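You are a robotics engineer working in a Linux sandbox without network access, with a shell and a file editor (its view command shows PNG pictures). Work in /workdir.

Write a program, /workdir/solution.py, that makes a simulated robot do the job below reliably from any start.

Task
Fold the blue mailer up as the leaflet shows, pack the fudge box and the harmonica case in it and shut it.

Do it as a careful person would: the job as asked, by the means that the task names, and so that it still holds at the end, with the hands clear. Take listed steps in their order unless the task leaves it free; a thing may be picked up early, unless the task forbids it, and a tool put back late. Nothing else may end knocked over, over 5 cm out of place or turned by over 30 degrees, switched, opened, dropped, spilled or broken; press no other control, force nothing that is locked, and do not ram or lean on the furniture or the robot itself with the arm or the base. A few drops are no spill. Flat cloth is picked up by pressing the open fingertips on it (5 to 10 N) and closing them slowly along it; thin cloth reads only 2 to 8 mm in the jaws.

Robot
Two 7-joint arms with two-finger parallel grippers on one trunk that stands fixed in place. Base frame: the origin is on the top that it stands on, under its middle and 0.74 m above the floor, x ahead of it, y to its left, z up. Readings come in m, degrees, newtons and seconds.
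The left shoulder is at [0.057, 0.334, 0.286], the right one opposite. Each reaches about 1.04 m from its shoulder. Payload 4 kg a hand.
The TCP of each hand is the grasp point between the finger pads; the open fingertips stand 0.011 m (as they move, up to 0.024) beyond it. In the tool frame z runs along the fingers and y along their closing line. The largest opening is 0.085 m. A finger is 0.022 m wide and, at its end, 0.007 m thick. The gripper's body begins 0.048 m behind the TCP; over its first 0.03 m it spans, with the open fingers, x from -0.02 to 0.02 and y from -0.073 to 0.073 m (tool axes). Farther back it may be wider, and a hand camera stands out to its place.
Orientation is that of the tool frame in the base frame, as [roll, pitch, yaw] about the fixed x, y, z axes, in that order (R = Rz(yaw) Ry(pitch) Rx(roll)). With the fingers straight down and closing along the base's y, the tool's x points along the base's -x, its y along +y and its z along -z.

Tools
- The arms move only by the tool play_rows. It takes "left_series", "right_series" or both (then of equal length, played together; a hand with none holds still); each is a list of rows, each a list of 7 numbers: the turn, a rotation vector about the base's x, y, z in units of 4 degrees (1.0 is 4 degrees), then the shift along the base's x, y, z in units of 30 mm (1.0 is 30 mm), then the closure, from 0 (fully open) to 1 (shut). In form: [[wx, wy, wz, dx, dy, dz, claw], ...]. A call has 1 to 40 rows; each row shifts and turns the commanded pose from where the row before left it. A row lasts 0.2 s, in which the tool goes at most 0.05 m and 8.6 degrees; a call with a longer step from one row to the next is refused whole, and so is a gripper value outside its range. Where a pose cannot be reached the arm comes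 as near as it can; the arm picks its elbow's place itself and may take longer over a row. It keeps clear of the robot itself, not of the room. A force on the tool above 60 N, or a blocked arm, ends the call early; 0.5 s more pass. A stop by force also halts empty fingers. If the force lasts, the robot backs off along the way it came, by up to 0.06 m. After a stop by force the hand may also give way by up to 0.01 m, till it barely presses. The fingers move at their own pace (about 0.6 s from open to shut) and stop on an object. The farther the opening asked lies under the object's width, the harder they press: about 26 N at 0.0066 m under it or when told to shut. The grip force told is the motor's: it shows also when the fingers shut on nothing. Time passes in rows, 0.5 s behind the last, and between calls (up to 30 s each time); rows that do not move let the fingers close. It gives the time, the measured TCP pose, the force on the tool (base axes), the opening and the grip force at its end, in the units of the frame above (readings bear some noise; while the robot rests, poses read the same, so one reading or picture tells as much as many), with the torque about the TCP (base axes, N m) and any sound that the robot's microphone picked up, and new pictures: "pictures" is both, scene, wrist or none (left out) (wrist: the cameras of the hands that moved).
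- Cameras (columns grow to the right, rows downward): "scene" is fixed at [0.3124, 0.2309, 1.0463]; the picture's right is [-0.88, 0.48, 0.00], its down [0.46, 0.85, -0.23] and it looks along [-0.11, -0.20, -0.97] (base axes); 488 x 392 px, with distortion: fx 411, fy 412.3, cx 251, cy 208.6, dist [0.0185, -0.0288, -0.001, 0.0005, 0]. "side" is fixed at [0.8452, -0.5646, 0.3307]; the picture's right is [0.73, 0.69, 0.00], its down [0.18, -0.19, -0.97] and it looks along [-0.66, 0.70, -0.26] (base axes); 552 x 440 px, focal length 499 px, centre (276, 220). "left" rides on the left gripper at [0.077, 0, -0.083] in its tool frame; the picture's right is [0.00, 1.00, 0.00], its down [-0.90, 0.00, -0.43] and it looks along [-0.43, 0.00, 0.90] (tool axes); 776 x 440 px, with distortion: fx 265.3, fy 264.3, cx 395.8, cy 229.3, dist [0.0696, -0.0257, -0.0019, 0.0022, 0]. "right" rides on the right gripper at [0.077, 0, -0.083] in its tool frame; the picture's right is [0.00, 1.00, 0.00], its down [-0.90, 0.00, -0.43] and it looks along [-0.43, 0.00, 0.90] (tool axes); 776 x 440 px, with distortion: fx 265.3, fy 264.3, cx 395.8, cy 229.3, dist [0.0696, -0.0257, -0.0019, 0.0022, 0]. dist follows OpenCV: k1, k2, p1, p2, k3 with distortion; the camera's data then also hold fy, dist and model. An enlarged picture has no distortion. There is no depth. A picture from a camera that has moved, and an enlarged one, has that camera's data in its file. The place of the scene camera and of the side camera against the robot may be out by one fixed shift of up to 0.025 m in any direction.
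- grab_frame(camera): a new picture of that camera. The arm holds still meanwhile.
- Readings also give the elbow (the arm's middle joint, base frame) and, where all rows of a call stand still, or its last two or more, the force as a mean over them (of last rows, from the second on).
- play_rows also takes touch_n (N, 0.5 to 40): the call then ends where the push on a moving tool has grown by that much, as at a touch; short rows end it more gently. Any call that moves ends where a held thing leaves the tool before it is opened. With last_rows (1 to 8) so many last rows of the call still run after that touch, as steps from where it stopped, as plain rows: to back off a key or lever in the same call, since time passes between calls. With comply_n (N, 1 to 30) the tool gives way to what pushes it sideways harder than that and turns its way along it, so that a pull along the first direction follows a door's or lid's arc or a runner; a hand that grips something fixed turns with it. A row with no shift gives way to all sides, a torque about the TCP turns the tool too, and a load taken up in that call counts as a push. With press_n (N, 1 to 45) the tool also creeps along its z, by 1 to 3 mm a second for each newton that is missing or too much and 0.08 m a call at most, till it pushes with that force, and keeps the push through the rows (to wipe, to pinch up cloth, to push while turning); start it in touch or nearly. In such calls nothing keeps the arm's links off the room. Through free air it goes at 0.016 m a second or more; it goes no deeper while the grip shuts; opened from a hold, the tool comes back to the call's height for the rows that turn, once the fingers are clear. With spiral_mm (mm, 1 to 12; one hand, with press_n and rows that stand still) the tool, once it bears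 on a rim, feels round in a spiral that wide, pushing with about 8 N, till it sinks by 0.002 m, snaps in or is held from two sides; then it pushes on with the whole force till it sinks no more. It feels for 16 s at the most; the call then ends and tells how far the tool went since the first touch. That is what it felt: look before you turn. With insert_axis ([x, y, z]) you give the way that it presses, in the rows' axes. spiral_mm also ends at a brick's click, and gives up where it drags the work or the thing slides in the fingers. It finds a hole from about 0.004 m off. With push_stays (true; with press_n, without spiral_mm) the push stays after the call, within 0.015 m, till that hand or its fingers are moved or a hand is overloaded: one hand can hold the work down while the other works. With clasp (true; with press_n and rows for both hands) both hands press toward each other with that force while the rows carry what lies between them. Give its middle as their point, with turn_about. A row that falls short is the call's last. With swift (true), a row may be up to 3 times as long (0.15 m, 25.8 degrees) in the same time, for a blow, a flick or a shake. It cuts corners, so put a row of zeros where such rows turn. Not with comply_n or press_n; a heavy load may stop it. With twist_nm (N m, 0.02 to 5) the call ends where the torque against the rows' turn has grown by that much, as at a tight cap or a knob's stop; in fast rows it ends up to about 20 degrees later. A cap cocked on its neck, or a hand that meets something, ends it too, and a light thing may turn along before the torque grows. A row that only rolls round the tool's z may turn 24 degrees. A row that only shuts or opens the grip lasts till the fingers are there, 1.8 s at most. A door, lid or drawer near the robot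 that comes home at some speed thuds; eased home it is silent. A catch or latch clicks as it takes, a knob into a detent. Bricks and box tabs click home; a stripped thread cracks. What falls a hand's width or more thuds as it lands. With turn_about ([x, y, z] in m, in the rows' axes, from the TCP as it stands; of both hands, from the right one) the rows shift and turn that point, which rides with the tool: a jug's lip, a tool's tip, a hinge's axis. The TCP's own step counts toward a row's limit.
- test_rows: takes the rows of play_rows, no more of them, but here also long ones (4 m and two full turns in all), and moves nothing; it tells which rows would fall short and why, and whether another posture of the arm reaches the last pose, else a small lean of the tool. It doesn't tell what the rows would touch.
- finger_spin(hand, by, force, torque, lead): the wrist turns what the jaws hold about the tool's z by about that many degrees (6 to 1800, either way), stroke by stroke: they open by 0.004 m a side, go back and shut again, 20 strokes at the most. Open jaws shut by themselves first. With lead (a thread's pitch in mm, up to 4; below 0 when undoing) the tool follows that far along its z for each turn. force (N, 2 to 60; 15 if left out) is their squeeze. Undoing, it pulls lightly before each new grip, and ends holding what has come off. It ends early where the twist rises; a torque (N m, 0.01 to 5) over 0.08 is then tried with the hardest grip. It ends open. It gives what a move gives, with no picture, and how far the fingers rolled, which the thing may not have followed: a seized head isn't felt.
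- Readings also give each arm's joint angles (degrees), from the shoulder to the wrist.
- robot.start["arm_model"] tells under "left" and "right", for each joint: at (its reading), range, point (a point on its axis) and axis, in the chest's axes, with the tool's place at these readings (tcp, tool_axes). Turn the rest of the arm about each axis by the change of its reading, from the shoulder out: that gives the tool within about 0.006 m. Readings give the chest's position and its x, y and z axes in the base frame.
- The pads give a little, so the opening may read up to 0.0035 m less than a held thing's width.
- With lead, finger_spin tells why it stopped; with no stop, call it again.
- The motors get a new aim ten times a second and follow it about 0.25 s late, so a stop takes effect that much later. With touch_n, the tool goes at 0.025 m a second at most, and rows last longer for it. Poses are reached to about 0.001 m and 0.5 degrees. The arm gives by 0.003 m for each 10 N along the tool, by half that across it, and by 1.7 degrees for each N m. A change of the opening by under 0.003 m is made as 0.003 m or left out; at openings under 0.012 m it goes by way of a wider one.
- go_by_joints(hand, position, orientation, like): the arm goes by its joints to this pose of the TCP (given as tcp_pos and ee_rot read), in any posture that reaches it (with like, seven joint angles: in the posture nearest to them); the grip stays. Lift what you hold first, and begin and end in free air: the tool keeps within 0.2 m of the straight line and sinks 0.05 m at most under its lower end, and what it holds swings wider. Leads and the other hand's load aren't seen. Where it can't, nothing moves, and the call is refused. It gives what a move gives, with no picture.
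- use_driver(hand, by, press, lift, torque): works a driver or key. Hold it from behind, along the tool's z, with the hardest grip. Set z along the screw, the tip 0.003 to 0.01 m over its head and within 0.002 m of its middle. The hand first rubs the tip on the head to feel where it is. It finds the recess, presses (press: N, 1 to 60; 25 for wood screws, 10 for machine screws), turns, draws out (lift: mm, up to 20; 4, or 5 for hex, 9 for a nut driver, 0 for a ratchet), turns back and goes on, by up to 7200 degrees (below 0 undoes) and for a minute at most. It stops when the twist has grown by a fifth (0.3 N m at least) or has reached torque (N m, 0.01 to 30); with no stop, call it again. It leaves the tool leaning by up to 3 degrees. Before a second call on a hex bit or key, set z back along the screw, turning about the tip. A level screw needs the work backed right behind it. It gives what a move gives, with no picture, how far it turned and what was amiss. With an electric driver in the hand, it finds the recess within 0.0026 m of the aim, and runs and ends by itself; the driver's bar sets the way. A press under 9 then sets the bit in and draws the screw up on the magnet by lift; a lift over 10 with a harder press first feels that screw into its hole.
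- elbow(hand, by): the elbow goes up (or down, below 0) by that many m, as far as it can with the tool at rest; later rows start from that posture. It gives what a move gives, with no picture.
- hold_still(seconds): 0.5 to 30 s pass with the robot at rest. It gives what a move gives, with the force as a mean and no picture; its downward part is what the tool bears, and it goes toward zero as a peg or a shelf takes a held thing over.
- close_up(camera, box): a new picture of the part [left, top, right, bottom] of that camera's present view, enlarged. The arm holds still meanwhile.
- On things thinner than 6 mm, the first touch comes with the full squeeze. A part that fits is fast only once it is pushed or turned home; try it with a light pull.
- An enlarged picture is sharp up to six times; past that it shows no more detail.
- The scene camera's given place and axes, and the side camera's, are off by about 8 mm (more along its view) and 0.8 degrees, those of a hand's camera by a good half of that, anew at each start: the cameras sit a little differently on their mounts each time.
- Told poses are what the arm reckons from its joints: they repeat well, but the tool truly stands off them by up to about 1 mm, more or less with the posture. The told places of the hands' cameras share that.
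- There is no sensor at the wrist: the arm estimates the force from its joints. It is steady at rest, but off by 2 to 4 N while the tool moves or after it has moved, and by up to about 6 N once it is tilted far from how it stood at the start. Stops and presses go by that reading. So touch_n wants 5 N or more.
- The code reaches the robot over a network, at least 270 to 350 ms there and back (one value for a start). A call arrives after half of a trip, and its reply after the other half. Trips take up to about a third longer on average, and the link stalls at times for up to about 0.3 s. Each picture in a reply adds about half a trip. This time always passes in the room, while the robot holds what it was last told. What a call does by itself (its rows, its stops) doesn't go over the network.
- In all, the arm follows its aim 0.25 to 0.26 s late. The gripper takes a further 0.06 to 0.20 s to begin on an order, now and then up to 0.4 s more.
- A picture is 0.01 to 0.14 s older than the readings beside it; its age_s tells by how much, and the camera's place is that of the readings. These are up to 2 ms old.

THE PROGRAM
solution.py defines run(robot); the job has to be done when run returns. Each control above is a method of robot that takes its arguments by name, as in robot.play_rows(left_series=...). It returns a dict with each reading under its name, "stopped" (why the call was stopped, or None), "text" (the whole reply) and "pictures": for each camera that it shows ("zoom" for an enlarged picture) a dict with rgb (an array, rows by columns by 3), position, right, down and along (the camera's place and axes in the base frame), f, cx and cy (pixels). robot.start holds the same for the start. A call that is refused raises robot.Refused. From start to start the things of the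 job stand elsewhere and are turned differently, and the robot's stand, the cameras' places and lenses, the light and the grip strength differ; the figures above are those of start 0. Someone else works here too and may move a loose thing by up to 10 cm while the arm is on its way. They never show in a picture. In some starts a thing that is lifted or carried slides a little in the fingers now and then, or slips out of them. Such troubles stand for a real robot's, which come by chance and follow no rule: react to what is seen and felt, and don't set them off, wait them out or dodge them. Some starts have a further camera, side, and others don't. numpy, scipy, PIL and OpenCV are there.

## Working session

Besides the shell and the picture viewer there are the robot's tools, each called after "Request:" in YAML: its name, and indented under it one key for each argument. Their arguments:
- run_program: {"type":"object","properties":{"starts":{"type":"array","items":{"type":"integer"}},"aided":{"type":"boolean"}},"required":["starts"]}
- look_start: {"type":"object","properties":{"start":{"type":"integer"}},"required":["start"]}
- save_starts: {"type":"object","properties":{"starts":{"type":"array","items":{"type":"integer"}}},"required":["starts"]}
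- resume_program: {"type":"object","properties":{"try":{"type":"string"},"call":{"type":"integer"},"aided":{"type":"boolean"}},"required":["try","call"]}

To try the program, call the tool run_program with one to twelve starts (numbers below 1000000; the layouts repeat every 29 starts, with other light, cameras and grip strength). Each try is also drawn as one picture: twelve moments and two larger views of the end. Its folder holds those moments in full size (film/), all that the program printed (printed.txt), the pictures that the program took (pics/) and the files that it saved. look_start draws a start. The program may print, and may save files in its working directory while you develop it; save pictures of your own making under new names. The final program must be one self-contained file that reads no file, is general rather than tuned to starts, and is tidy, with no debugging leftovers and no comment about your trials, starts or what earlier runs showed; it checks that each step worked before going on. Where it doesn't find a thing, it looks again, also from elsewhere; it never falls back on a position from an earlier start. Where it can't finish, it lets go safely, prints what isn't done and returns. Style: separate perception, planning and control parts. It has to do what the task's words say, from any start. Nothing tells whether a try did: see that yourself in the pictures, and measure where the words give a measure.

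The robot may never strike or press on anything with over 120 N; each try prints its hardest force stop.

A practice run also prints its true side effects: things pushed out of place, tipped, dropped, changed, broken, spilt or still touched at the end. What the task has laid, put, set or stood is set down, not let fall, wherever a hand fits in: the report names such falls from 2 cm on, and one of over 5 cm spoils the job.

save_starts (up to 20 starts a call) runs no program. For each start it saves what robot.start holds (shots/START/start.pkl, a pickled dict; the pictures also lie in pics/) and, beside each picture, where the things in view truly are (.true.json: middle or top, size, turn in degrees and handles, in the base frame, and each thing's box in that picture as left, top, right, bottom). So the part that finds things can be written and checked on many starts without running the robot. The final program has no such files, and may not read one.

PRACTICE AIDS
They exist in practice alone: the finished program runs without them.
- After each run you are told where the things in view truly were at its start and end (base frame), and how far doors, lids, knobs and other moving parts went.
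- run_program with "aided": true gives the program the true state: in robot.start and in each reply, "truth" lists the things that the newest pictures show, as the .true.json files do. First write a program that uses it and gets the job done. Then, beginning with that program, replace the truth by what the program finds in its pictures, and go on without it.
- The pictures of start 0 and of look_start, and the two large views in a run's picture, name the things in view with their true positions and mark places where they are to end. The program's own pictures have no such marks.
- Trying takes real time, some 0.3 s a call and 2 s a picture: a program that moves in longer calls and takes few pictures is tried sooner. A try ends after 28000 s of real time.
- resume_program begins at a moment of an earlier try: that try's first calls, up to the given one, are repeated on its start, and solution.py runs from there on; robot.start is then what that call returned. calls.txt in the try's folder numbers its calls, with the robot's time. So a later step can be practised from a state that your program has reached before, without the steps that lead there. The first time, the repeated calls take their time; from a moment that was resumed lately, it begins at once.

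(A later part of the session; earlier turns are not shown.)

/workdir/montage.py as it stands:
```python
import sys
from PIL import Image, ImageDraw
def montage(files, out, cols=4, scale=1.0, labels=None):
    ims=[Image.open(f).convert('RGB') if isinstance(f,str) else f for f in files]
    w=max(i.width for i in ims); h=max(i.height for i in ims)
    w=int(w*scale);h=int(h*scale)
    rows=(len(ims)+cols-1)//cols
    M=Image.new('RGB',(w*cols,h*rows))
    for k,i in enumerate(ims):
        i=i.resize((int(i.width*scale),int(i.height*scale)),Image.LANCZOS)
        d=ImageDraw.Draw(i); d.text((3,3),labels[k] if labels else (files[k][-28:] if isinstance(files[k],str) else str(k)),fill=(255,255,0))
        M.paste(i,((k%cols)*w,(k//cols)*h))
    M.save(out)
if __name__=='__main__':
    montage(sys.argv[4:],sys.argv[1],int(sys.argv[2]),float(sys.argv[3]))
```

View /workdir/v/a.png

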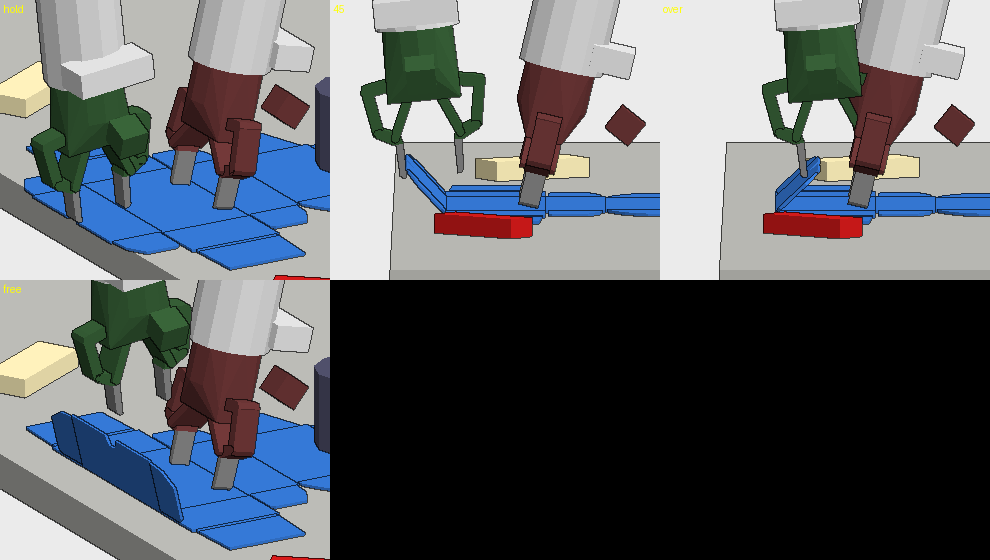

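```bash
cd /workdir; ls; ls src dev rep; cat src/a_head.py src/c_control.py src/d_frame.py
```

```text
__pycache__
dev
last.sh
mk.sh
montage.py
pics
rep
runs
shots
solution.py
src
start0
v
dev:
devlib.py
e1.py
e10.py
e11.py
e2.py
e3.py
e4.py
e5.py
e6.py
e7.py
e8.py
e9.py
lib0.py
s1.py
t1.py
t2.py
vis0.py

rep:
go.py
k1.pkl
kin.py
sim.py

src:
a_head.py
c_control.py
d_frame.py
import numpy as np
import cv2
from scipy.spatial.transform import Rotation

MM = 0.001
HANDS = ("left", "right")


class Trouble(Exception):
    """The job cannot go on."""


def vec(*values):
    return np.array(values, float)


def unit(v):
    v = np.asarray(v, float)
    return v / np.linalg.norm(v)


def sin(degrees):
    return np.sin(np.radians(degrees))


def cos(degrees):
    return np.cos(np.radians(degrees))


def turn(axis, degrees):
    return Rotation.from_rotvec(unit(axis) * np.radians(degrees)).as_matrix()


# ---------------------------------------------------------------- control
MAX_OPENING = 0.085


def tip_reach(opening):
    """How far the fingertips stand beyond the TCP at this opening."""
    return -0.033 + np.sqrt(0.0575 ** 2 - (opening / 2 - 0.0055) ** 2)


class Pose:
    """A waypoint of one hand: TCP, tool axes, opening, speed (m/s) to it and a pause (s) at it."""

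    def __init__(self, p, axes, opening, speed=0.2, pause=0.0):
        self.p, self.axes, self.opening, self.speed, self.pause = np.asarray(p, float), axes, opening, speed, pause

    def shifted(self, by, **changes):
        fields = dict(p=self.p + by, axes=self.axes, opening=self.opening, speed=self.speed, pause=0.0)
        return Pose(**{**fields, **changes})


class Hands:
    """Plays waypoints on both arms and keeps track of what they were last told."""

    def __init__(self, robot):
        self.robot, self.reply, self.aim = robot, robot.start, {}
        for hand in HANDS:
            self.aim[hand] = self.measured(hand)
            if self.aim[hand].opening < 0.004:
                self.aim[hand].opening = 0.0

    def measured(self, hand):
        axes = Rotation.from_euler("xyz", self.reply[hand + "_ee_rot"], degrees=True).as_matrix()
        return Pose(self.reply[hand + "_tcp_pos"], axes, float(np.clip(self.reply[hand + "_opening"], 0, MAX_OPENING)))

    def force(self, hand):
        return np.array(self.reply[hand + "_ft_force"], float)

    def resync(self, hand):
        now = self.measured(hand)
        self.aim[hand] = Pose(now.p, now.axes, self.aim[hand].opening)

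    @staticmethod
    def rows(start, path):
        rows = []
        for goal in path:
            shift = goal.p - start.p
            spin = np.degrees(Rotation.from_matrix(goal.axes @ start.axes.T).as_rotvec())
            count = max(np.linalg.norm(shift) / min(0.2 * goal.speed, 0.049), np.linalg.norm(spin) / 8.4)
            count = max(1, int(np.ceil(count - 1e-6)))
            for k in range(1, count + 1):
                opening = start.opening + (goal.opening - start.opening) * k / count
                rows.append([*(spin / count / 4), *(shift / count / 0.03), float(np.clip(1 - opening / MAX_OPENING, 0, 1))])
            rows += [[0.0] * 6 + rows[-1][6:]] * int(round(goal.pause / 0.2))
            start = goal
        return rows

    def move(self, left=None, right=None, **options):
        """Both hands always get rows, so that a hand which presses keeps its push."""
        series = {}
        for hand, path in (("left", left), ("right", right)):
            path = path or [self.aim[hand].shifted(0)]
            series[hand] = self.rows(self.aim[hand], path)
            self.aim[hand] = path[-1].shifted(0)
        length = max(len(rows) for rows in series.values())
        for rows in series.values():
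            rows += [[0.0] * 6 + rows[-1][6:]] * (length - len(rows))
        for first in range(0, length, 40):
            part = {hand + "_series": [[float(x) for x in row] for row in rows[first:first + 40]] for hand, rows in series.items()}
            self.reply = self.robot.play_rows(**part, **options)
            self.heard(self.reply)
            if self.reply["stopped"] or "out of reach" in self.reply["text"]:
                for hand in HANDS:
                    self.resync(hand)
                return False
        return True

    def heard(self, reply):
        pass

    def go_by_joints(self, hand, goal, like):
        angles = Rotation.from_matrix(goal.axes).as_euler("xyz", degrees=True)
        self.reply = self.robot.go_by_joints(hand=hand, position=goal.p.tolist(), orientation=angles.tolist(), like=list(like))
        self.aim[hand] = Pose(goal.p, goal.axes, self.aim[hand].opening)
        self.resync("left" if hand == "right" else "right")


# ---------------------------------------------------------------- planning
FRONT, BACK, OUT, IN = vec(0, -1, 0), vec(0, 1, 0), vec(1, 0, 0), vec(-1, 0, 0)


class Side:
    """Waypoints in the mailer's frame (mm: x outward on this side, y toward the lid, z up) for this side's hand."""

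    def __init__(self, place, sign):
        self.origin = vec(place[0], place[1], 0)
        self.axes = turn((0, 0, 1), place[2]) @ np.diag([sign, 1.0, 1.0])
        self.hand = "left" if sign > 0 else "right"

    def point(self, p):
        return self.origin + self.axes @ np.asarray(p, float) * MM

    def at(self, p, camera=FRONT, forward=0.0, outward=0.0, opening=0.0, finger=None, speed=200, pause=0.0):
        """The tool leans by the given angles; its tips' middle, or the pad edge of the finger on side `finger`, is at p."""
        lean = turn(OUT, forward) @ turn(BACK, outward)
        z, x = self.axes @ lean @ vec(0, 0, -1), self.axes @ lean @ unit(camera)
        axes = np.column_stack([x, np.cross(z, x), z])
        offset = vec(0, 0, tip_reach(opening * MM))
        if finger is not None:
            offset[1] = np.sign(axes[:, 1] @ self.axes @ finger) * opening * MM / 2
        return Pose(self.point(p) - axes @ offset, axes, opening * MM, speed * MM, pause)
```

```bash
cd /workdir; cat dev/devlib.py dev/s1.py rep/go.py; cat mk.sh last.sh
```

```text
# ---- development harness
import builtins
from PIL import Image
np.set_printoptions(precision=4, suppress=True, linewidth=200)
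def log(*a):
    with open('log.txt','a') as f: builtins.print(*a,file=f)
class Dev(Hands):
    def __init__(s,robot):
        Hands.__init__(s,robot); s.truth={}; s.seen=[]; s.n=0; s.sim=hasattr(robot,'draw'); s.shots=[]; s.heard(robot.start); s.prev={}
    def heard(s,r):
        s.n+=1; t=r.get('truth')
        if t:
            t=t['things'] if isinstance(t,dict) else t
            for x in t: s.truth[x['name'].replace('blue mailer ','')]=x
            s.seen=[x['name'].replace('blue mailer ','') for x in t]
        ex=[l for l in r.get('text','').split('\n') if l and not l.startswith(('time:','left_','right_','chest ','left joints','right joints','stopped in','stops so far'))]
        if ex and s.n>1 and 'left_tcp_pos' in r: log('   TXT',' / '.join(ex)[:300])
        if r.get('stopped'): log('   STOP',r['stopped'][:90])
    def place(s):
        m=s.truth['blue mailer']; return (m['centre'][0],m['centre'][1],m['yaw'])
    def sides(s,place=None): place=place or s.place(); return Side(place,1),Side(place,-1)
    def do(s,side,path,other=None,**kw):
        o='left' if side.hand=='right' else 'right'; return s.move(**{side.hand:path,o:other},**kw)
    def show(s,tag='',view=None,all=False):
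        m=s.truth['blue mailer']; ab=lambda n:''.join(w[0] for w in n.split()).upper() if ' ' in n else n
        A={ab(n):s.truth[n]['now'] for n in sorted(s.seen) if 'now' in s.truth[n]}
        ch={k:v for k,v in A.items() if abs(v-s.prev.get(k,0))>1.4 or (all and abs(v)>1.4)}; s.prev.update(ch)
        F=' '.join(h[0]+str(np.round(s.force(h)).astype(int).tolist()).replace(' ','') for h in HANDS)
        log(f"{tag} t={s.reply['time']:.0f} M={','.join(str(round(x*1000)) for x in m['centre'])}/{m['yaw']:.0f}/{m.get('tilt')} "+' '.join(f'{k}={v:.0f}' for k,v in ch.items()),F)
        if s.sim:
            r=s.robot
            log('      ',' '.join(f'{k}={v:.0f}' for k,v in r.touch.items()),'| !',' '.join(f'{k}={v:.0f}' for k,v in r.warn.items())); r.reset_log()
            for v in ([view] if isinstance(view,tuple) else view or []): s.shots.append((tag,r.draw(*v)))
        elif view: s.snap(tag)
    def snap(s,tag,cam='side',half=0.17,at=(0,0,70)):
        if not hasattr(s,'cams'): s.cams={}
        if cam not in s.cams: s.cams[cam]=s.robot.grab_frame(camera=cam)['pictures'][cam]
        p=s.cams[cam]; d=Side(s.place(),1).point(at)-p['position']; z=d@p['along']; u=p['cx']+p['f']*(d@p['right'])/z; v=p['cy']+p['f']*(d@p['down'])/z; h=p['f']*half/z
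        H,W=p['rgb'].shape[:2]; box=[int(max(0,u-h)),int(max(0,v-h*0.8)),int(min(W,u+h)),int(min(H,v+h*0.8))]
        r=s.robot.close_up(camera=cam,box=box); s.heard(r); s.shots.append(0); Image.fromarray(r['pictures']['zoom']['rgb']).save(f'z{len(s.shots):02d}_{tag}.png'.replace(' ','_'))
    def joints(s):
        log('   q',[np.round(s.reply[h+'_joint angles']).astype(int).tolist() for h in HANDS])


def press(S, p, force=28, **kw):
    """Come down on the card at p and bear on it."""
    top = S.at((p[0], p[1], 3), **kw)
    return [top.shifted(vec(0, 0, 0.09)), top.shifted(vec(0, 0, 0.012)), top.shifted(vec(0, 0, -force / 3000), speed=0.04, pause=0.2)]
def rise(b, S, by=0.1): return [b.aim[S.hand].shifted(vec(0, 0, by), speed=0.2)]

def front(b):
    L, R = b.sides()
    def edge(a, r, z=0, **kw):
        return L.at((32, -54 - r * cos(a), r * sin(a) + z), camera=OUT, forward=6, opening=55, finger=FRONT, **kw)
    b.move(left=[edge(0, 76, 120), edge(0, 76, 15)], right=press(R, (-15, 36), camera=BACK, forward=-14, opening=85)); b.show('hold', (60, 20)); b.joints()
    b.do(L, [edge(0, 74, -1.2, speed=30), edge(0, 57, -1.2, speed=15, pause=0.2)]); b.show('edge')
    b.do(L, [edge(a, r, z, speed=20) for a, r, z in ((5, 57, -1), (15, 57, -1), (30, 56, -2), (45, 54, -4))]); b.show('45', (90, 5))
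    b.do(L, [edge(a, 50, 0, speed=50) for a in (60, 75, 90, 105, 120, 130)] + [edge(139, 50, 0, speed=30, pause=3)]); b.show('over', (90, 5))
    b.do(L, [edge(a, 52, 0, speed=80) for a in (120, 100, 80, 65)] + [edge(65, 52, 60)]); b.show('free', (60, 20))
"""python3 go.py expfile [load=name] [save=name] [k=v ...]: runs src + experiment on the replica."""
import sys,os,glob,pickle,time
sys.path[:0]=['/workdir/rep','/workdir']; os.chdir('/workdir/rep')
from sim import Sim
from montage import montage
from PIL import Image
kw=dict(a.split('=',1) for a in sys.argv[2:]); load=kw.pop('load',None); save=kw.pop('save',None); fn=kw.pop('fn','run'); cols=int(kw.pop('cols',3))
P={k[2:]:eval(v) for k,v in kw.items() if k.startswith('p_')}
s=Sim(**{k:eval(v) for k,v in kw.items() if not k.startswith('p_')})
st=pickle.load(open(load+'.pkl','rb')) if load else None
if st: s.load(st[0])
g={'P':P}; exec(compile(''.join(open(f).read() for f in sorted(glob.glob('/workdir/src/[a-e]*.py'))+['/workdir/dev/devlib.py','/workdir/'+sys.argv[1]]),'prog','exec'),g)
g['log']=print; t=time.time(); b=g['Dev'](s)
if st:
    for h in ('left','right'): b.aim[h]=g['Pose'](*s.cmd[h],st[1][h])
    b.prev={k:v for k,v in st[2].items()}
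try:
    for f in fn.split(','): g[f](b)
finally:
    if b.shots: montage([Image.fromarray(i) for _,i in b.shots],'/workdir/v/a.png',cols,1.0,[t for t,_ in b.shots])
if save: pickle.dump((s.save(),{h:b.aim[h].opening for h in b.aim},b.prev),open(save+'.pkl','wb'))
print('wall %.0fs'%(time.time()-t))
#!/bin/bash
cd /workdir; cat "$@" > solution.py; python3 -m py_compile solution.py && date
#!/bin/bash
cd /workdir; date; d=$(ls -d runs/* | tail -1); echo $d; cut -c1-${1:-200} $d/log.txt
```

```bash
cd /workdir; cat rep/kin.py rep/sim.py
```

```text
"""Gen3 kinematics from the arm model of a start, with a natural-elbow IK and capsules."""
import numpy as np, pickle
from scipy.spatial.transform import Rotation as Rot
_m=pickle.load(open('/workdir/shots/12/start.pkl','rb'))['arm_model']
CH=np.array([0,0,0.2858])
def rv(a,t):
    K=np.array([[0,-a[2],a[1]],[a[2],0,-a[0]],[-a[1],a[0],0]]); return np.eye(3)+np.sin(t)*K+(1-np.cos(t))*K@K
class Arm:
    def __init__(s,h):
        m=_m[h]; s.h=h; s.at=np.radians(m['at']); s.ax=np.array(m['axis']); s.ax/=np.linalg.norm(s.ax,axis=1)[:,None]; s.pt=np.array(m['point'])+CH
        s.tcp=np.array(m['tcp'])+CH; s.R=Rot.from_matrix(np.array(m['tool_axes']).T).as_matrix(); s.rng=np.radians(m['range'])
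    def fk(s,q):
        R=np.eye(3); t=np.zeros(3); P=[];Ax=[]
        for i in range(7):
            P.append(R@s.pt[i]+t); Ax.append(R@s.ax[i]); Ri=rv(s.ax[i],q[i]-s.at[i]); t=t+R@(s.pt[i]-Ri@s.pt[i]); R=R@Ri
        return R@s.tcp+t,R@s.R,np.array(P),np.array(Ax)
    def ik(s,p,R,q,it=30,pull=0.0):
        q=np.array(q,float)
        for k in range(it):
            pp,RR,P,Ax=s.fk(q); e=np.r_[p-pp,0.3*Rot.from_matrix(R@RR.T).as_rotvec()]
            if np.linalg.norm(e)<2e-4: break
            J=np.vstack([np.cross(Ax,pp-P).T,0.3*Ax.T]); free=np.ones(7)
            for _ in range(2):
                Jf=J*free; dq=Jf.T@np.linalg.solve(Jf@Jf.T+1e-4*np.eye(6),e)
                free=np.where(((q+dq<s.rng[:,0])|(q+dq>s.rng[:,1])),0,free)
                if free.all(): break
            q=np.clip(q+dq*min(1,0.3/(np.abs(dq).max()+1e-9)),s.rng[:,0],s.rng[:,1])
        return q,np.linalg.norm(e)
    def links(s,q):
        p,R,P,_=s.fk(q); b=np.array([P[0][0],P[0][1],0])
        return [('col',b,P[1],0.047),('upper',P[1],P[3],0.047),('fore',P[3],P[5],0.045),('wrist',P[5],p-R[:,2]*0.185,0.046)]
def segdist(a,b,c,d):
    u=b-a;v=d-c;w=a-c;A=u@u;B=u@v;C=v@v;D=u@w;E=v@w;den=A*C-B*B
    s=np.clip((B*E-C*D)/den,0,1) if den>1e-12 else 0
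    t=np.clip((B*s+E)/C,0,1); s=np.clip((B*t-D)/A,0,1)
    return np.linalg.norm(w+s*u-t*v)
if __name__=='__main__':
    for h,q in (('left',[67.1,41.4,-23.6,124.3,66.0,33.6,35.3]),('right',[21.8,37.8,-24.6,91.1,4.7,64.6,-47.3]),('left',[101.1,73.0,140.0,119.1,-49.0,115.0,-143.3])):
        p,R,P,_=Arm(h).fk(np.radians(q)); print(p,Rot.from_matrix(R).as_euler('xyz',degrees=True),P[3])
"""Offline replica: hinged card, two floating 2F-85 grippers, same calls as the robot."""
import numpy as np, mujoco, cv2, copy
from scipy.spatial.transform import Rotation as Rot
from kin import Arm, segdist
mm=1e-3
def mx(P): return [(-x,y) for x,y in P]
EAR=[(85,57.3),(129,57.3),(134,62),(134,101),(110,114),(85,116)]
WING=[(77,122),(86,123),(100,131),(114,141),(124,153),(132,167),(132,197),(77,215)]
# name: parent, pivot, axis, polygons, crease length
PAN={'base':(None,(0,0),None,[[(-88.2,-54),(88.2,-54),(88.2,54),(-88.2,54)]],0),
 'FW':('base',(0,-54),(-1,0),[[(-85,-54),(85,-54),(85,-107),(-85,-107)],[(-85,-107),(-6,-107),(-11,-118.5),(-85,-118.5)],[(85,-107),(6,-107),(11,-118.5),(85,-118.5)]],170),
 'BW':('base',(0,54),(1,0),[[(-85,54),(85,54),(85,119.5),(-85,119.5)]],170),
 'lid':('BW',(0,119.5),(1,0),[[(-77,119.5),(77,119.5),(77,222.5),(-77,222.5)]],154),
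 'tuck':('lid',(0,222.5),(1,0),[[(-71,222.5),(71,222.5),(71,262),(66,274),(54,280),(-54,280),(-66,274),(-71,262)]],142)}
for S,g in (('R',1),('L',-1)):
    f=(lambda P:P) if g>0 else mx
    PAN[S+'FE']=('FW',(85*g,-85),(0,-g),[f([(x,-y) for x,y in EAR])],60)
    PAN[S+'BE']=('BW',(85*g,85),(0,-g),[f(EAR)],60)
    PAN[S+'LW']=('lid',(77*g,171),(0,-g),[f(WING)],93)
    PAN[S+'OW']=('base',(88.2*g,0),(0,-g),[f([(88.2,-54.5),(153.3,-54.5),(153.3,54.5),(88.2,54.5)])],108)
    PAN[S+'WT']=(S+'OW',(153.3*g,0),(0,-g),[f([(153.3,-50.5),(160,-50.5),(160,50.5),(153.3,50.5)])],101)
    PAN[S+'IW']=(S+'WT',(160*g,0),(0,-g),[f([(160,-50.5),(222.8,-47.5),(222.8,47.5),(160,50.5)])],101)
LONG={'FW':'front wall','BW':'back wall','lid':'lid','tuck':'tuck'}
for S,n in (('R','right'),('L','left')):
    for k,v in dict(FE='front ear',BE='back ear',LW='lid wing',OW='outer wall',WT='wall top',IW='inner wall').items(): LONG[S+k]=n+' '+v
def v(a): return ' '.join('%.5f'%x for x in np.ravel(a))
def q_of(w):
    qs=np.linspace(-0.05,0.85,200); ws=2*(0.0306+0.0376*np.cos(qs)-0.043*np.sin(qs)-0.0257); return float(np.interp(-w,-ws,qs))
def w_of(q): return 2*(0.0306+0.0376*np.cos(q)-0.043*np.sin(q)-0.0257)
LIM='range="-5 %.2f" solreflimit="0.002 1" solimplimit="0.99 0.999 0.001"'%np.degrees(q_of(0))
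def build(pose,items,edge,mu,rho):
    meshes=[]
    def mesh(V):
        meshes.append(f'<mesh name="m{len(meshes)}" vertex="{v(V)}"/>'); return f'm{len(meshes)-1}'
    def body(n,org):
        par,pv,ax,polys,L=PAN[n]; pv=np.array(pv,float)
        if par is None:
            s=f'<body name="{n}" pos="{pose[0]} {pose[1]} 0.0015" euler="0 0 {pose[2]}"><freejoint name="{n}"/>'
        else: s=f'<body name="{n}" pos="{v(np.r_[pv-org,0]*mm)}"><joint name="{n}" axis="{ax[0]} {ax[1]} 0" damping="{0.004*L/170}" armature="2e-5" frictionloss="{0.028*L/170}" solreffriction="0.004 1" solimpfriction="0.99 0.999 0.001" range="-120 178"/>'
        for P in polys:
            V=[(*((np.array(p)-pv)*mm),z) for p in P for z in (-0.0015,0.0015)]
            s+=f'<geom type="mesh" mesh="{mesh(V)}" density="{rho/0.003}" rgba="0.2 0.45 0.8 1" contype="1" conaffinity="1"/>'
        return s+''.join(body(k,pv) for k in PAN if PAN[k][0]==n)+'</body>'
    def prism(P,hx): return mesh([(x,y,z) for y,z in P for x in (-hx,hx)])
    def cyl(r0,z0,r1,z1): return [(r*np.cos(a),r*np.sin(a),z) for r,z in ((r0,z0),(r1,z1)) for a in np.arange(12)*np.pi/6]
    def link(a,b,r): return [(p[0]+r*np.cos(t),p[1]+r*np.sin(t)) for p in (a,b) for t in np.arange(6)*np.pi/3]
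    def grip(h,col):
        G=lambda n,m,c=col:f'<geom name="{h[0]}:{n}" type="mesh" mesh="{m}" mass="0.02" rgba="{c} 1" contype="0" conaffinity="1"/>'
        s=f'<body name="{h}_m" mocap="true"/><body name="{h}" gravcomp="1"><freejoint name="{h}"/><inertial pos="0 0 0" mass="1" diaginertia="0.01 0.01 0.01"/>'
        s+=G('palm',mesh([(x,y,z) for x in (-.02,.02) for y in (-.04,.04) for z in (-.063,-.078)]+cyl(.0385,-.098,.0385,-.142)))
        s+=G('wrist',mesh(cyl(.046,-.142,.046,-.34)),'0.85 0.85 0.85')+G('vision',mesh([(x,y,z) for x in (.03,.075) for y in (-.045,.045) for z in (-.15,-.178)]),'0.85 0.85 0.85')
        al=np.array([-.43,0,.9]); dn=np.array([-.9,0,-.43])
        s+=G('cam',mesh([np.array([.077,0,-.083])+al*a+dn*d+[0,y,0] for a in (0,-.03) for d in (-.016,.016) for y in (-.016,.016)]))
        for g,n in ((1,'+'),(-1,'-')):
            m=lambda P:[(g*y,z) for y,z in P]
            J=lambda k,sg=1:f'<joint name="{h}{k}{n}" axis="{g*sg} 0 0" damping="0.05" armature="0.002" {LIM if k=="d" else ""}/>'
            s+=f'<body pos="0 {g*.0127} -.0766" gravcomp="1">{J("s")}'+G('link'+n,prism(m(link((0,0),(.0376,.043),.005)),.0195))+'</body>'
            s+=f'<body pos="0 {g*.0306} -.083" gravcomp="1">{J("d")}'+G('drv'+n,prism(m(link((0,0),(.0315,-.0041),.007)),.0135))+G('knuckle'+n,prism(m(link((.0315,-.0041),(.0376,.043),.0062)),.0135))
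            s+=f'<body pos="0 {g*.0376} .043" gravcomp="1">{J("f",-1)}'+G('heel'+n,prism(m(link((0,0),(-.018,.0064),.0055)+[(-.0257,.0135),(-.016,.0145)]),.0135))
            s+=G('pad'+n,prism(m([(-.0257,.0135),(-.0257,.051),(-.0215,.051),(-.0187,.048),(-.0175,.0135)]),.011),'0.5 0.5 0.5')+'</body></body>'
        return s+'</body>'
    card=body('base',np.zeros(2)); gr=grip('left','0.2 0.35 0.2')+grip('right','0.4 0.2 0.2')
    it=''.join(f'<body name="{n}" pos="{p[0]} {p[1]} 0.0106" euler="0 0 {p[2]}"><freejoint name="{n}"/><geom type="box" size="{v(np.array(sz)/2)}" mass="{ms}" rgba="{c} 1"/></body>' for n,(p,sz,ms,c) in items.items())
    eq=''.join(f'<weld body1="{h}_m" body2="{h}" solref="-480 -60" solimp="0.8 0.8 0.001" torquescale="2"/>'+''.join(f'<joint joint1="{h}{k}" joint2="{h}d+" solref="0.002 1" solimp="0.99 0.999 0.001"/>' for k in ('d-','s+','s-','f+','f-')) for h in ('left','right'))
    act=''.join(f'<position name="{h}" joint="{h}d+" kp="40" kv="0.6" forcerange="-2.9 2.9"/>' for h in ('left','right'))
    return f'''<mujoco><option timestep="0.001" cone="elliptic" impratio="10" integrator="implicitfast"><flag multiccd="enable"/></option>
<default><geom friction="{mu} 0.002 0.0001" solref="0.004 1" solimp="0.95 0.99 0.0005"/></default><asset>{''.join(meshes)}</asset>
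<worldbody><geom name="table" type="box" size="0.5 0.8 0.02" pos="{edge-0.5} 0 -0.02" rgba="0.7 0.7 0.68 1"/>
<geom name="post" type="cylinder" size="0.045 0.045" pos="0 0 0.045" contype="0" conaffinity="0" rgba="0.3 0.3 0.4 1"/>{card}{gr}{it}</worldbody>
<contact><exclude body1="ROW" body2="RIW"/><exclude body1="LOW" body2="LIW"/></contact><equality>{eq}</equality><actuator>{act}</actuator></mujoco>'''
class Refused(Exception): pass
HOME={'left':[5,20,-25,95,10,66,-60],'right':[5,20,-25,95,10,66,-60]}
class Sim:
    Refused=Refused
    def __init__(s,pose=(0.24,0,90),edge=0.35,mu=0.5,rho=0.85,My=0.22,fudge=(0.2,-0.36,30),harm=(0.25,0.36,140)):
        items={'fudge box':(fudge,(.115,.05,.021),0.12,'0.95 0.9 0.7'),'harmonica case':(harm,(.11,.036,.021),0.07,'0.8 0.1 0.1')}
        s.m=mujoco.MjModel.from_xml_string(build(pose,items,edge,mu,rho)); s.d=mujoco.MjData(s.m); m,d=s.m,s.d
        s.names=[n for n in PAN if n!='base']; s.j=np.array([m.joint(n).id for n in s.names]); s.qa=m.jnt_qposadr[s.j]
        s.My=My*np.array([PAN[n][4] for n in s.names])/170; s.set=np.zeros(len(s.j)); s.peak=np.zeros(len(s.j))
        s.arm={h:Arm(h) for h in ('left','right')}; s.q={h:np.radians(HOME[h]) for h in s.arm}; s.cmd={}; s.claw={}
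        for h in s.arm: s.place(h,*s.arm[h].fk(s.q[h])[:2]); s.claw[h]=0
        s.latched={'R':False,'L':False}; s.reset_log(); s.film=[]; s.film_cb=None
        s.gname=[m.geom(i).name or m.body(m.geom_bodyid[i]).name for i in range(m.ngeom)]
        s.steps(200); s.start=s.reply()
    def reset_log(s): s.touch={}; s.warn={}; s.lo=np.full(len(s.j),999.); s.hi=-s.lo
    def place(s,h,p,R):
        a=s.m.jnt_qposadr[s.m.joint(h).id]; s.d.qpos[a:a+7]=np.r_[p,np.roll(Rot.from_matrix(R).as_quat(),1)]; s.cmd[h]=(np.array(p),R); s.aim(h,p,R)
    def aim(s,h,p,R):
        k=s.m.body(h+'_m').mocapid[0]; s.d.mocap_pos[k]=p; mujoco.mju_mat2Quat(s.d.mocap_quat[k],np.ravel(R))
    def crease(s,dt):
        th=np.degrees(s.d.qpos[s.qa]); s.peak=np.maximum(s.peak,np.abs(th)); e=np.maximum(15,0.465*s.peak); x=th-s.set
        back=(x*s.set<0)&(np.abs(s.set)>3); lim=np.where(back,0.42,1)*e
        s.set+=np.sign(x)*np.maximum(0,np.abs(x)-1.2*lim); x=th-s.set
        s.set+=np.sign(x)*np.maximum(0,np.abs(x)-lim)*dt/2.0
        s.m.qpos_spring[s.qa]=np.radians(s.set); s.m.jnt_stiffness[s.j]=s.My/np.radians(e)
        for S in 'RL':
            i=[s.names.index(S+k) for k in ('OW','WT','IW')]
            tip=s.local(S+'IW',[(1 if S=='R' else -1)*0.065,0,0])
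            if not s.latched[S] and abs(abs(tip[0])-0.0815)<0.003 and tip[2]<0.004: s.latched[S]=True; s.sound=True
            if s.latched[S]: s.m.qpos_spring[s.qa[i]]=np.pi/2; s.m.jnt_stiffness[s.j[i]]=4
        s.lo=np.minimum(s.lo,th); s.hi=np.maximum(s.hi,th)
    def local(s,n,p):
        b=s.d.body(n); B=s.d.body('base'); return B.xmat.reshape(3,3).T@(b.xpos+b.xmat.reshape(3,3)@np.array(p)-B.xpos)
    def steps(s,n):
        for _ in range(n//20): mujoco.mj_step(s.m,s.d,20); s.crease(0.02)
    def pose(s,h): b=s.d.body(h); return b.xpos.copy(),b.xmat.reshape(3,3).copy()
    def forces(s):
        F={'l':np.zeros(3),'r':np.zeros(3)}; f=np.zeros(6); now={}
        for i in range(s.d.ncon):
            c=s.d.contact[i]; a,b=s.gname[c.geom1],s.gname[c.geom2]
            for x,y,sg in ((a,b,-1),(b,a,1)):
                if x[1:2]==':':
                    mujoco.mj_contactForce(s.m,s.d,i,f); F[x[0]]+=sg*c.frame.reshape(3,3).T@f[:3]; now[x+'>'+y]=now.get(x+'>'+y,0)+f[0]
        for k,x in now.items():
            if x>0.05: s.touch[k]=max(s.touch.get(k,0),x)
        return F
    def check(s):
        L={}
        for h,a in s.arm.items():
            s.q[h],e=a.ik(*s.cmd[h],s.q[h]); L[h]=a.links(s.q[h])
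            d=np.degrees(np.minimum(s.q[h]-a.rng[:,0],a.rng[:,1]-s.q[h]))
            if e>0.001: s.note(h+' UNREACH',-e*1000)
            if d.min()<4: s.note(f'{h} j{d.argmin()+1}',d.min())
            for n,p,q,r in L[h][1:]:
                if min(p[2],q[2])-r<0.03: s.note(f'{h} {n}-table',(min(p[2],q[2])-r)*1000)
                x=segdist(p,q,np.array([0,0,0.]),np.array([-0.13,0,0.7]))-r-0.025
                if x<0.03: s.note(f'{h} {n}-pole',x*1000)
            x=segdist(*L[h][0][1:3],*L[h][3][1:3])-0.093
            if x<0.03: s.note(f'{h} wrist-col',x*1000)
        for n,p,q,r in L['left']:
            for n2,p2,q2,r2 in L['right']:
                x=segdist(p,q,p2,q2)-r-r2
                if x<0.03: s.note(f'{n}-{n2}',x*1000)
        if not hasattr(s,'gl'): s.gl=[i for i,n in enumerate(s.gname) if n[:2]=='l:']; s.gr=[i for i,n in enumerate(s.gname) if n[:2]=='r:']; s.post=s.m.geom('post').id
        for i,js in [(i,s.gr+[s.post]) for i in s.gl]+[(i,[s.post]) for i in s.gr]:
            for j in js:
                if np.linalg.norm(s.d.geom_xpos[i]-s.d.geom_xpos[j])<s.m.geom_rbound[i]+s.m.geom_rbound[j]+0.02:
                    x=mujoco.mj_geomDistance(s.m,s.d,i,j,0.025,None)
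                    if x<0.02: s.note('hand-post' if j==s.post else 'hand-hand',x*1000)
    def note(s,k,x): s.warn[k]=min(s.warn.get(k,1e9),x)
    def play_rows(s,left_series=None,right_series=None,touch_n=None,pictures=None,**kw):
        ser={h:r for h,r in (('left',left_series),('right',right_series)) if r is not None}; n=len(next(iter(ser.values()))); assert n<=40
        for h in s.arm:
            if h not in ser: s.cmd[h]=s.pose(h); s.aim(h,*s.cmd[h])
        stop=None; F0=s.forces(); s.sound=False
        for i in range(n):
            a={}
            for h,r in ser.items():
                r=np.array(r[i],float); dp=r[3:6]*0.03; w=np.radians(r[:3]*4); roll=np.linalg.norm(np.cross(w,s.cmd[h][1][:,2]))<1e-3 and np.linalg.norm(dp)<1e-6
                if np.linalg.norm(dp)>0.0501 or np.linalg.norm(w)>np.radians(24 if roll else 8.61) or not 0<=r[6]<=1: raise Refused(f'row {i} {h} {r}')
                a[h]=(dp,w,*s.cmd[h],r[6])
            for k in range(1,21):
                for h,(dp,w,p,R,c) in a.items():
                    s.cmd[h]=(p+dp*k/20,Rot.from_rotvec(w*k/20).as_matrix()@R); s.aim(h,*s.cmd[h])
                    s.claw[h]+=np.clip(c-s.claw[h],-1/60,1/60); s.d.actuator(h).ctrl=q_of(0.085*(1-s.claw[h]))+0.08*max(0,(s.claw[h]-0.99)*100)
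                mujoco.mj_step(s.m,s.d,10)
                if k%2==0: s.crease(0.02)
                if k%5==0:
                    F=s.forces()
                    for h in ser:
                        if np.linalg.norm(F[h[0]])>60: stop='force'
                        if touch_n and np.linalg.norm(a[h][0])>0 and np.linalg.norm(F[h[0]]-F0[h[0]])>touch_n: stop='touch'; s.cmd[h]=s.pose(h); s.aim(h,*s.cmd[h])
                    if stop: break
            s.check()
            if s.film_cb: s.film_cb(s)
            if stop: break
        for _ in range(40):
            for h,r in ser.items(): s.claw[h]+=np.clip(r[i][6]-s.claw[h],-1/30,1/30); s.d.actuator(h).ctrl=q_of(0.085*(1-s.claw[h]))+0.08*max(0,(s.claw[h]-0.99)*100)
            s.steps(20)
        if stop=='force': s.note('FORCE STOP',0)
        return s.reply(stop)
    def hold_still(s,seconds): s.steps(int(seconds*1000)); return s.reply()
    def grab_frame(s,camera): return s.reply()
    def go_by_joints(s,hand,position,orientation,like=None):
        R=Rot.from_euler('xyz',orientation,degrees=True).as_matrix(); s.place(hand,position,R)
        if like is not None: s.q[hand]=np.radians(like)
        s.q[hand],_=s.arm[hand].ik(np.array(position),R,s.q[hand],200); s.steps(200); return s.reply()
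    def angles(s): return dict(zip(s.names,np.degrees(s.d.qpos[s.qa])))
    def reply(s,stop=None):
        r=dict(stopped=stop,time=s.d.time,text='sound: click' if getattr(s,'sound',0) else '',pictures={}); F=s.forces()
        for h in s.arm:
            p,R=s.pose(h); r[h+'_tcp_pos']=list(p); r[h+'_ee_rot']=list(Rot.from_matrix(R).as_euler('xyz',degrees=True)); r[h+'_ft_force']=list(np.round(F[h[0]],1)); r[h+'_ft_torque']=[0,0,0]
            r[h+'_opening']=w_of(s.d.joint(h+'d+').qpos[0]); r[h+'_grasp_force']=abs(s.d.actuator(h).force[0])*9; r[h+'_joint angles']=list(np.round(np.degrees(s.q[h]),1))
        T=[]
        for n,k in (('blue mailer','base'),('fudge box',)*2,('harmonica case',)*2):
            p,R=s.pose(k); T.append(dict(name=n,centre=list(p),yaw=np.degrees(np.arctan2(R[1,0],R[0,0])),tilt=round(np.degrees(np.arccos(min(1,R[2,2]))))))
        r['truth']=T+[dict(name='blue mailer '+LONG[n],now=a) for n,a in s.angles().items()]
        return r
    def save(s):
        st=np.zeros(mujoco.mj_stateSize(s.m,mujoco.mjtState.mjSTATE_INTEGRATION)); mujoco.mj_getState(s.m,s.d,st,mujoco.mjtState.mjSTATE_INTEGRATION)
        return copy.deepcopy((st,s.set,s.peak,s.q,s.cmd,s.claw,s.latched))
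    def load(s,x):
        st,s.set,s.peak,s.q,s.cmd,s.claw,s.latched=copy.deepcopy(x); mujoco.mj_setState(s.m,s.d,st,mujoco.mjtState.mjSTATE_INTEGRATION); mujoco.mj_forward(s.m,s.d); s.crease(0); s.start=s.reply()
    def tris(s):
        m,d=s.m,s.d; out=[]
            if m.geom_type[g]==7:
                k=m.geom_dataid[g]; V=m.mesh_vert[m.mesh_vertadr[k]:][:m.mesh_vertnum[k]]; F=m.mesh_face[m.mesh_faceadr[k]:][:m.mesh_facenum[k]]
            else:
                from scipy.spatial import ConvexHull
                z=m.geom_size[g]; V=np.array([(x*z[0],y*z[1],w*z[2]) for x in (-1,1) for y in (-1,1) for w in (-1,1)]) if m.geom_type[g]==6 else np.array([(z[0]*np.cos(a),z[0]*np.sin(a),w*z[1]) for a in np.arange(10)*np.pi/5 for w in (-1,1)]); F=ConvexHull(V).simplices
            out.append(((V@d.geom_xmat[g].reshape(3,3).T+d.geom_xpos[g])[F],m.geom_rgba[g,:3]))
        return out
    def draw(s,az=30,el=30,span=0.36,at=None,size=(330,280)):
        """Orthographic view; az is measured from the box's front toward its +X side."""
        p,R=s.pose('base'); yaw=np.arctan2(R[1,0],R[0,0])-np.pi/2+np.radians(az); el=np.radians(el)
        c=p+R@np.array(at if at is not None else (0,0,0.07)); to=np.array([np.cos(yaw)*np.cos(el),np.sin(yaw)*np.cos(el),np.sin(el)]); rt=np.array([-np.sin(yaw),np.cos(yaw),0]); up=np.cross(to,rt)
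        W,H=size; im=np.full((H,W,3),235,np.uint8); Z=np.full((H,W),-9.); ID=np.zeros((H,W),int); light=to*0.5+np.array([0,0,0.7])+rt*0.4; light/=np.linalg.norm(light)
        for gi,(T,col) in enumerate(s.tris()):
            P=np.stack([(T-c)@rt*W/span+W/2,H/2-(T-c)@up*W/span,(T-c)@to],-1); N=np.cross(T[:,1]-T[:,0],T[:,2]-T[:,0]); N/=np.linalg.norm(N,axis=1)[:,None]+1e-15; N*=np.sign(N@to)[:,None]
            for t,n in zip(P,N):
                x0,y0=np.maximum(np.floor(t[:,:2].min(0)),0).astype(int); x1,y1=np.minimum(np.ceil(t[:,:2].max(0))+1,(W,H)).astype(int)
                a,b=t[1]-t[0],t[2]-t[0]; det=a[0]*b[1]-a[1]*b[0]
                if x1<=x0 or y1<=y0 or abs(det)<1e-3: continue
                X=np.arange(x0,x1)[None]-t[0,0]; Y=np.arange(y0,y1)[:,None]-t[0,1]; u=(X*b[1]-Y*b[0])/det; w=(Y*a[0]-X*a[1])/det; z=t[0,2]+u*a[2]+w*b[2]
                k=(u>=0)&(w>=0)&(u+w<=1)&(z>Z[y0:y1,x0:x1]); Z[y0:y1,x0:x1][k]=z[k]; im[y0:y1,x0:x1][k]=np.clip(col*255*(0.65+0.5*(n@light)),0,255); ID[y0:y1,x0:x1][k]=s.m.geom_bodyid[gi]+1
        e=np.zeros((H,W),bool); e[1:]|=ID[1:]!=ID[:-1]; e[:,1:]|=ID[:,1:]!=ID[:,:-1]; im[e]=im[e]//3
        return im
if __name__=='__main__':
    import time; t=time.time(); s=Sim(); print(time.time()-t,s.pose('left')[0],s.pose('right')[0],s.m.body_mass[1:18].sum())
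    s.go_by_joints('left',[0.24,0,0.04],[180,0,180]); t=time.time()
    r=s.play_rows(left_series=[[0,0,0,0,0,-0.1,1]]*7+[[0]*6+[1]]*5); print(r['left_tcp_pos'],r['left_ft_force'],r['left_opening'],s.touch,s.warn,time.time()-t)
    r=s.play_rows(left_series=[[0,0,0,0,0.1,0,1]]+[[0]*6+[1]]*5); print(r['left_tcp_pos'],r['left_ft_force'],r['left_ee_rot'])
    from PIL import Image; t=time.time(); Image.fromarray(np.hstack([s.draw(),s.draw(0,5)])).save('/workdir/v/a.png'); print(time.time()-t)
```

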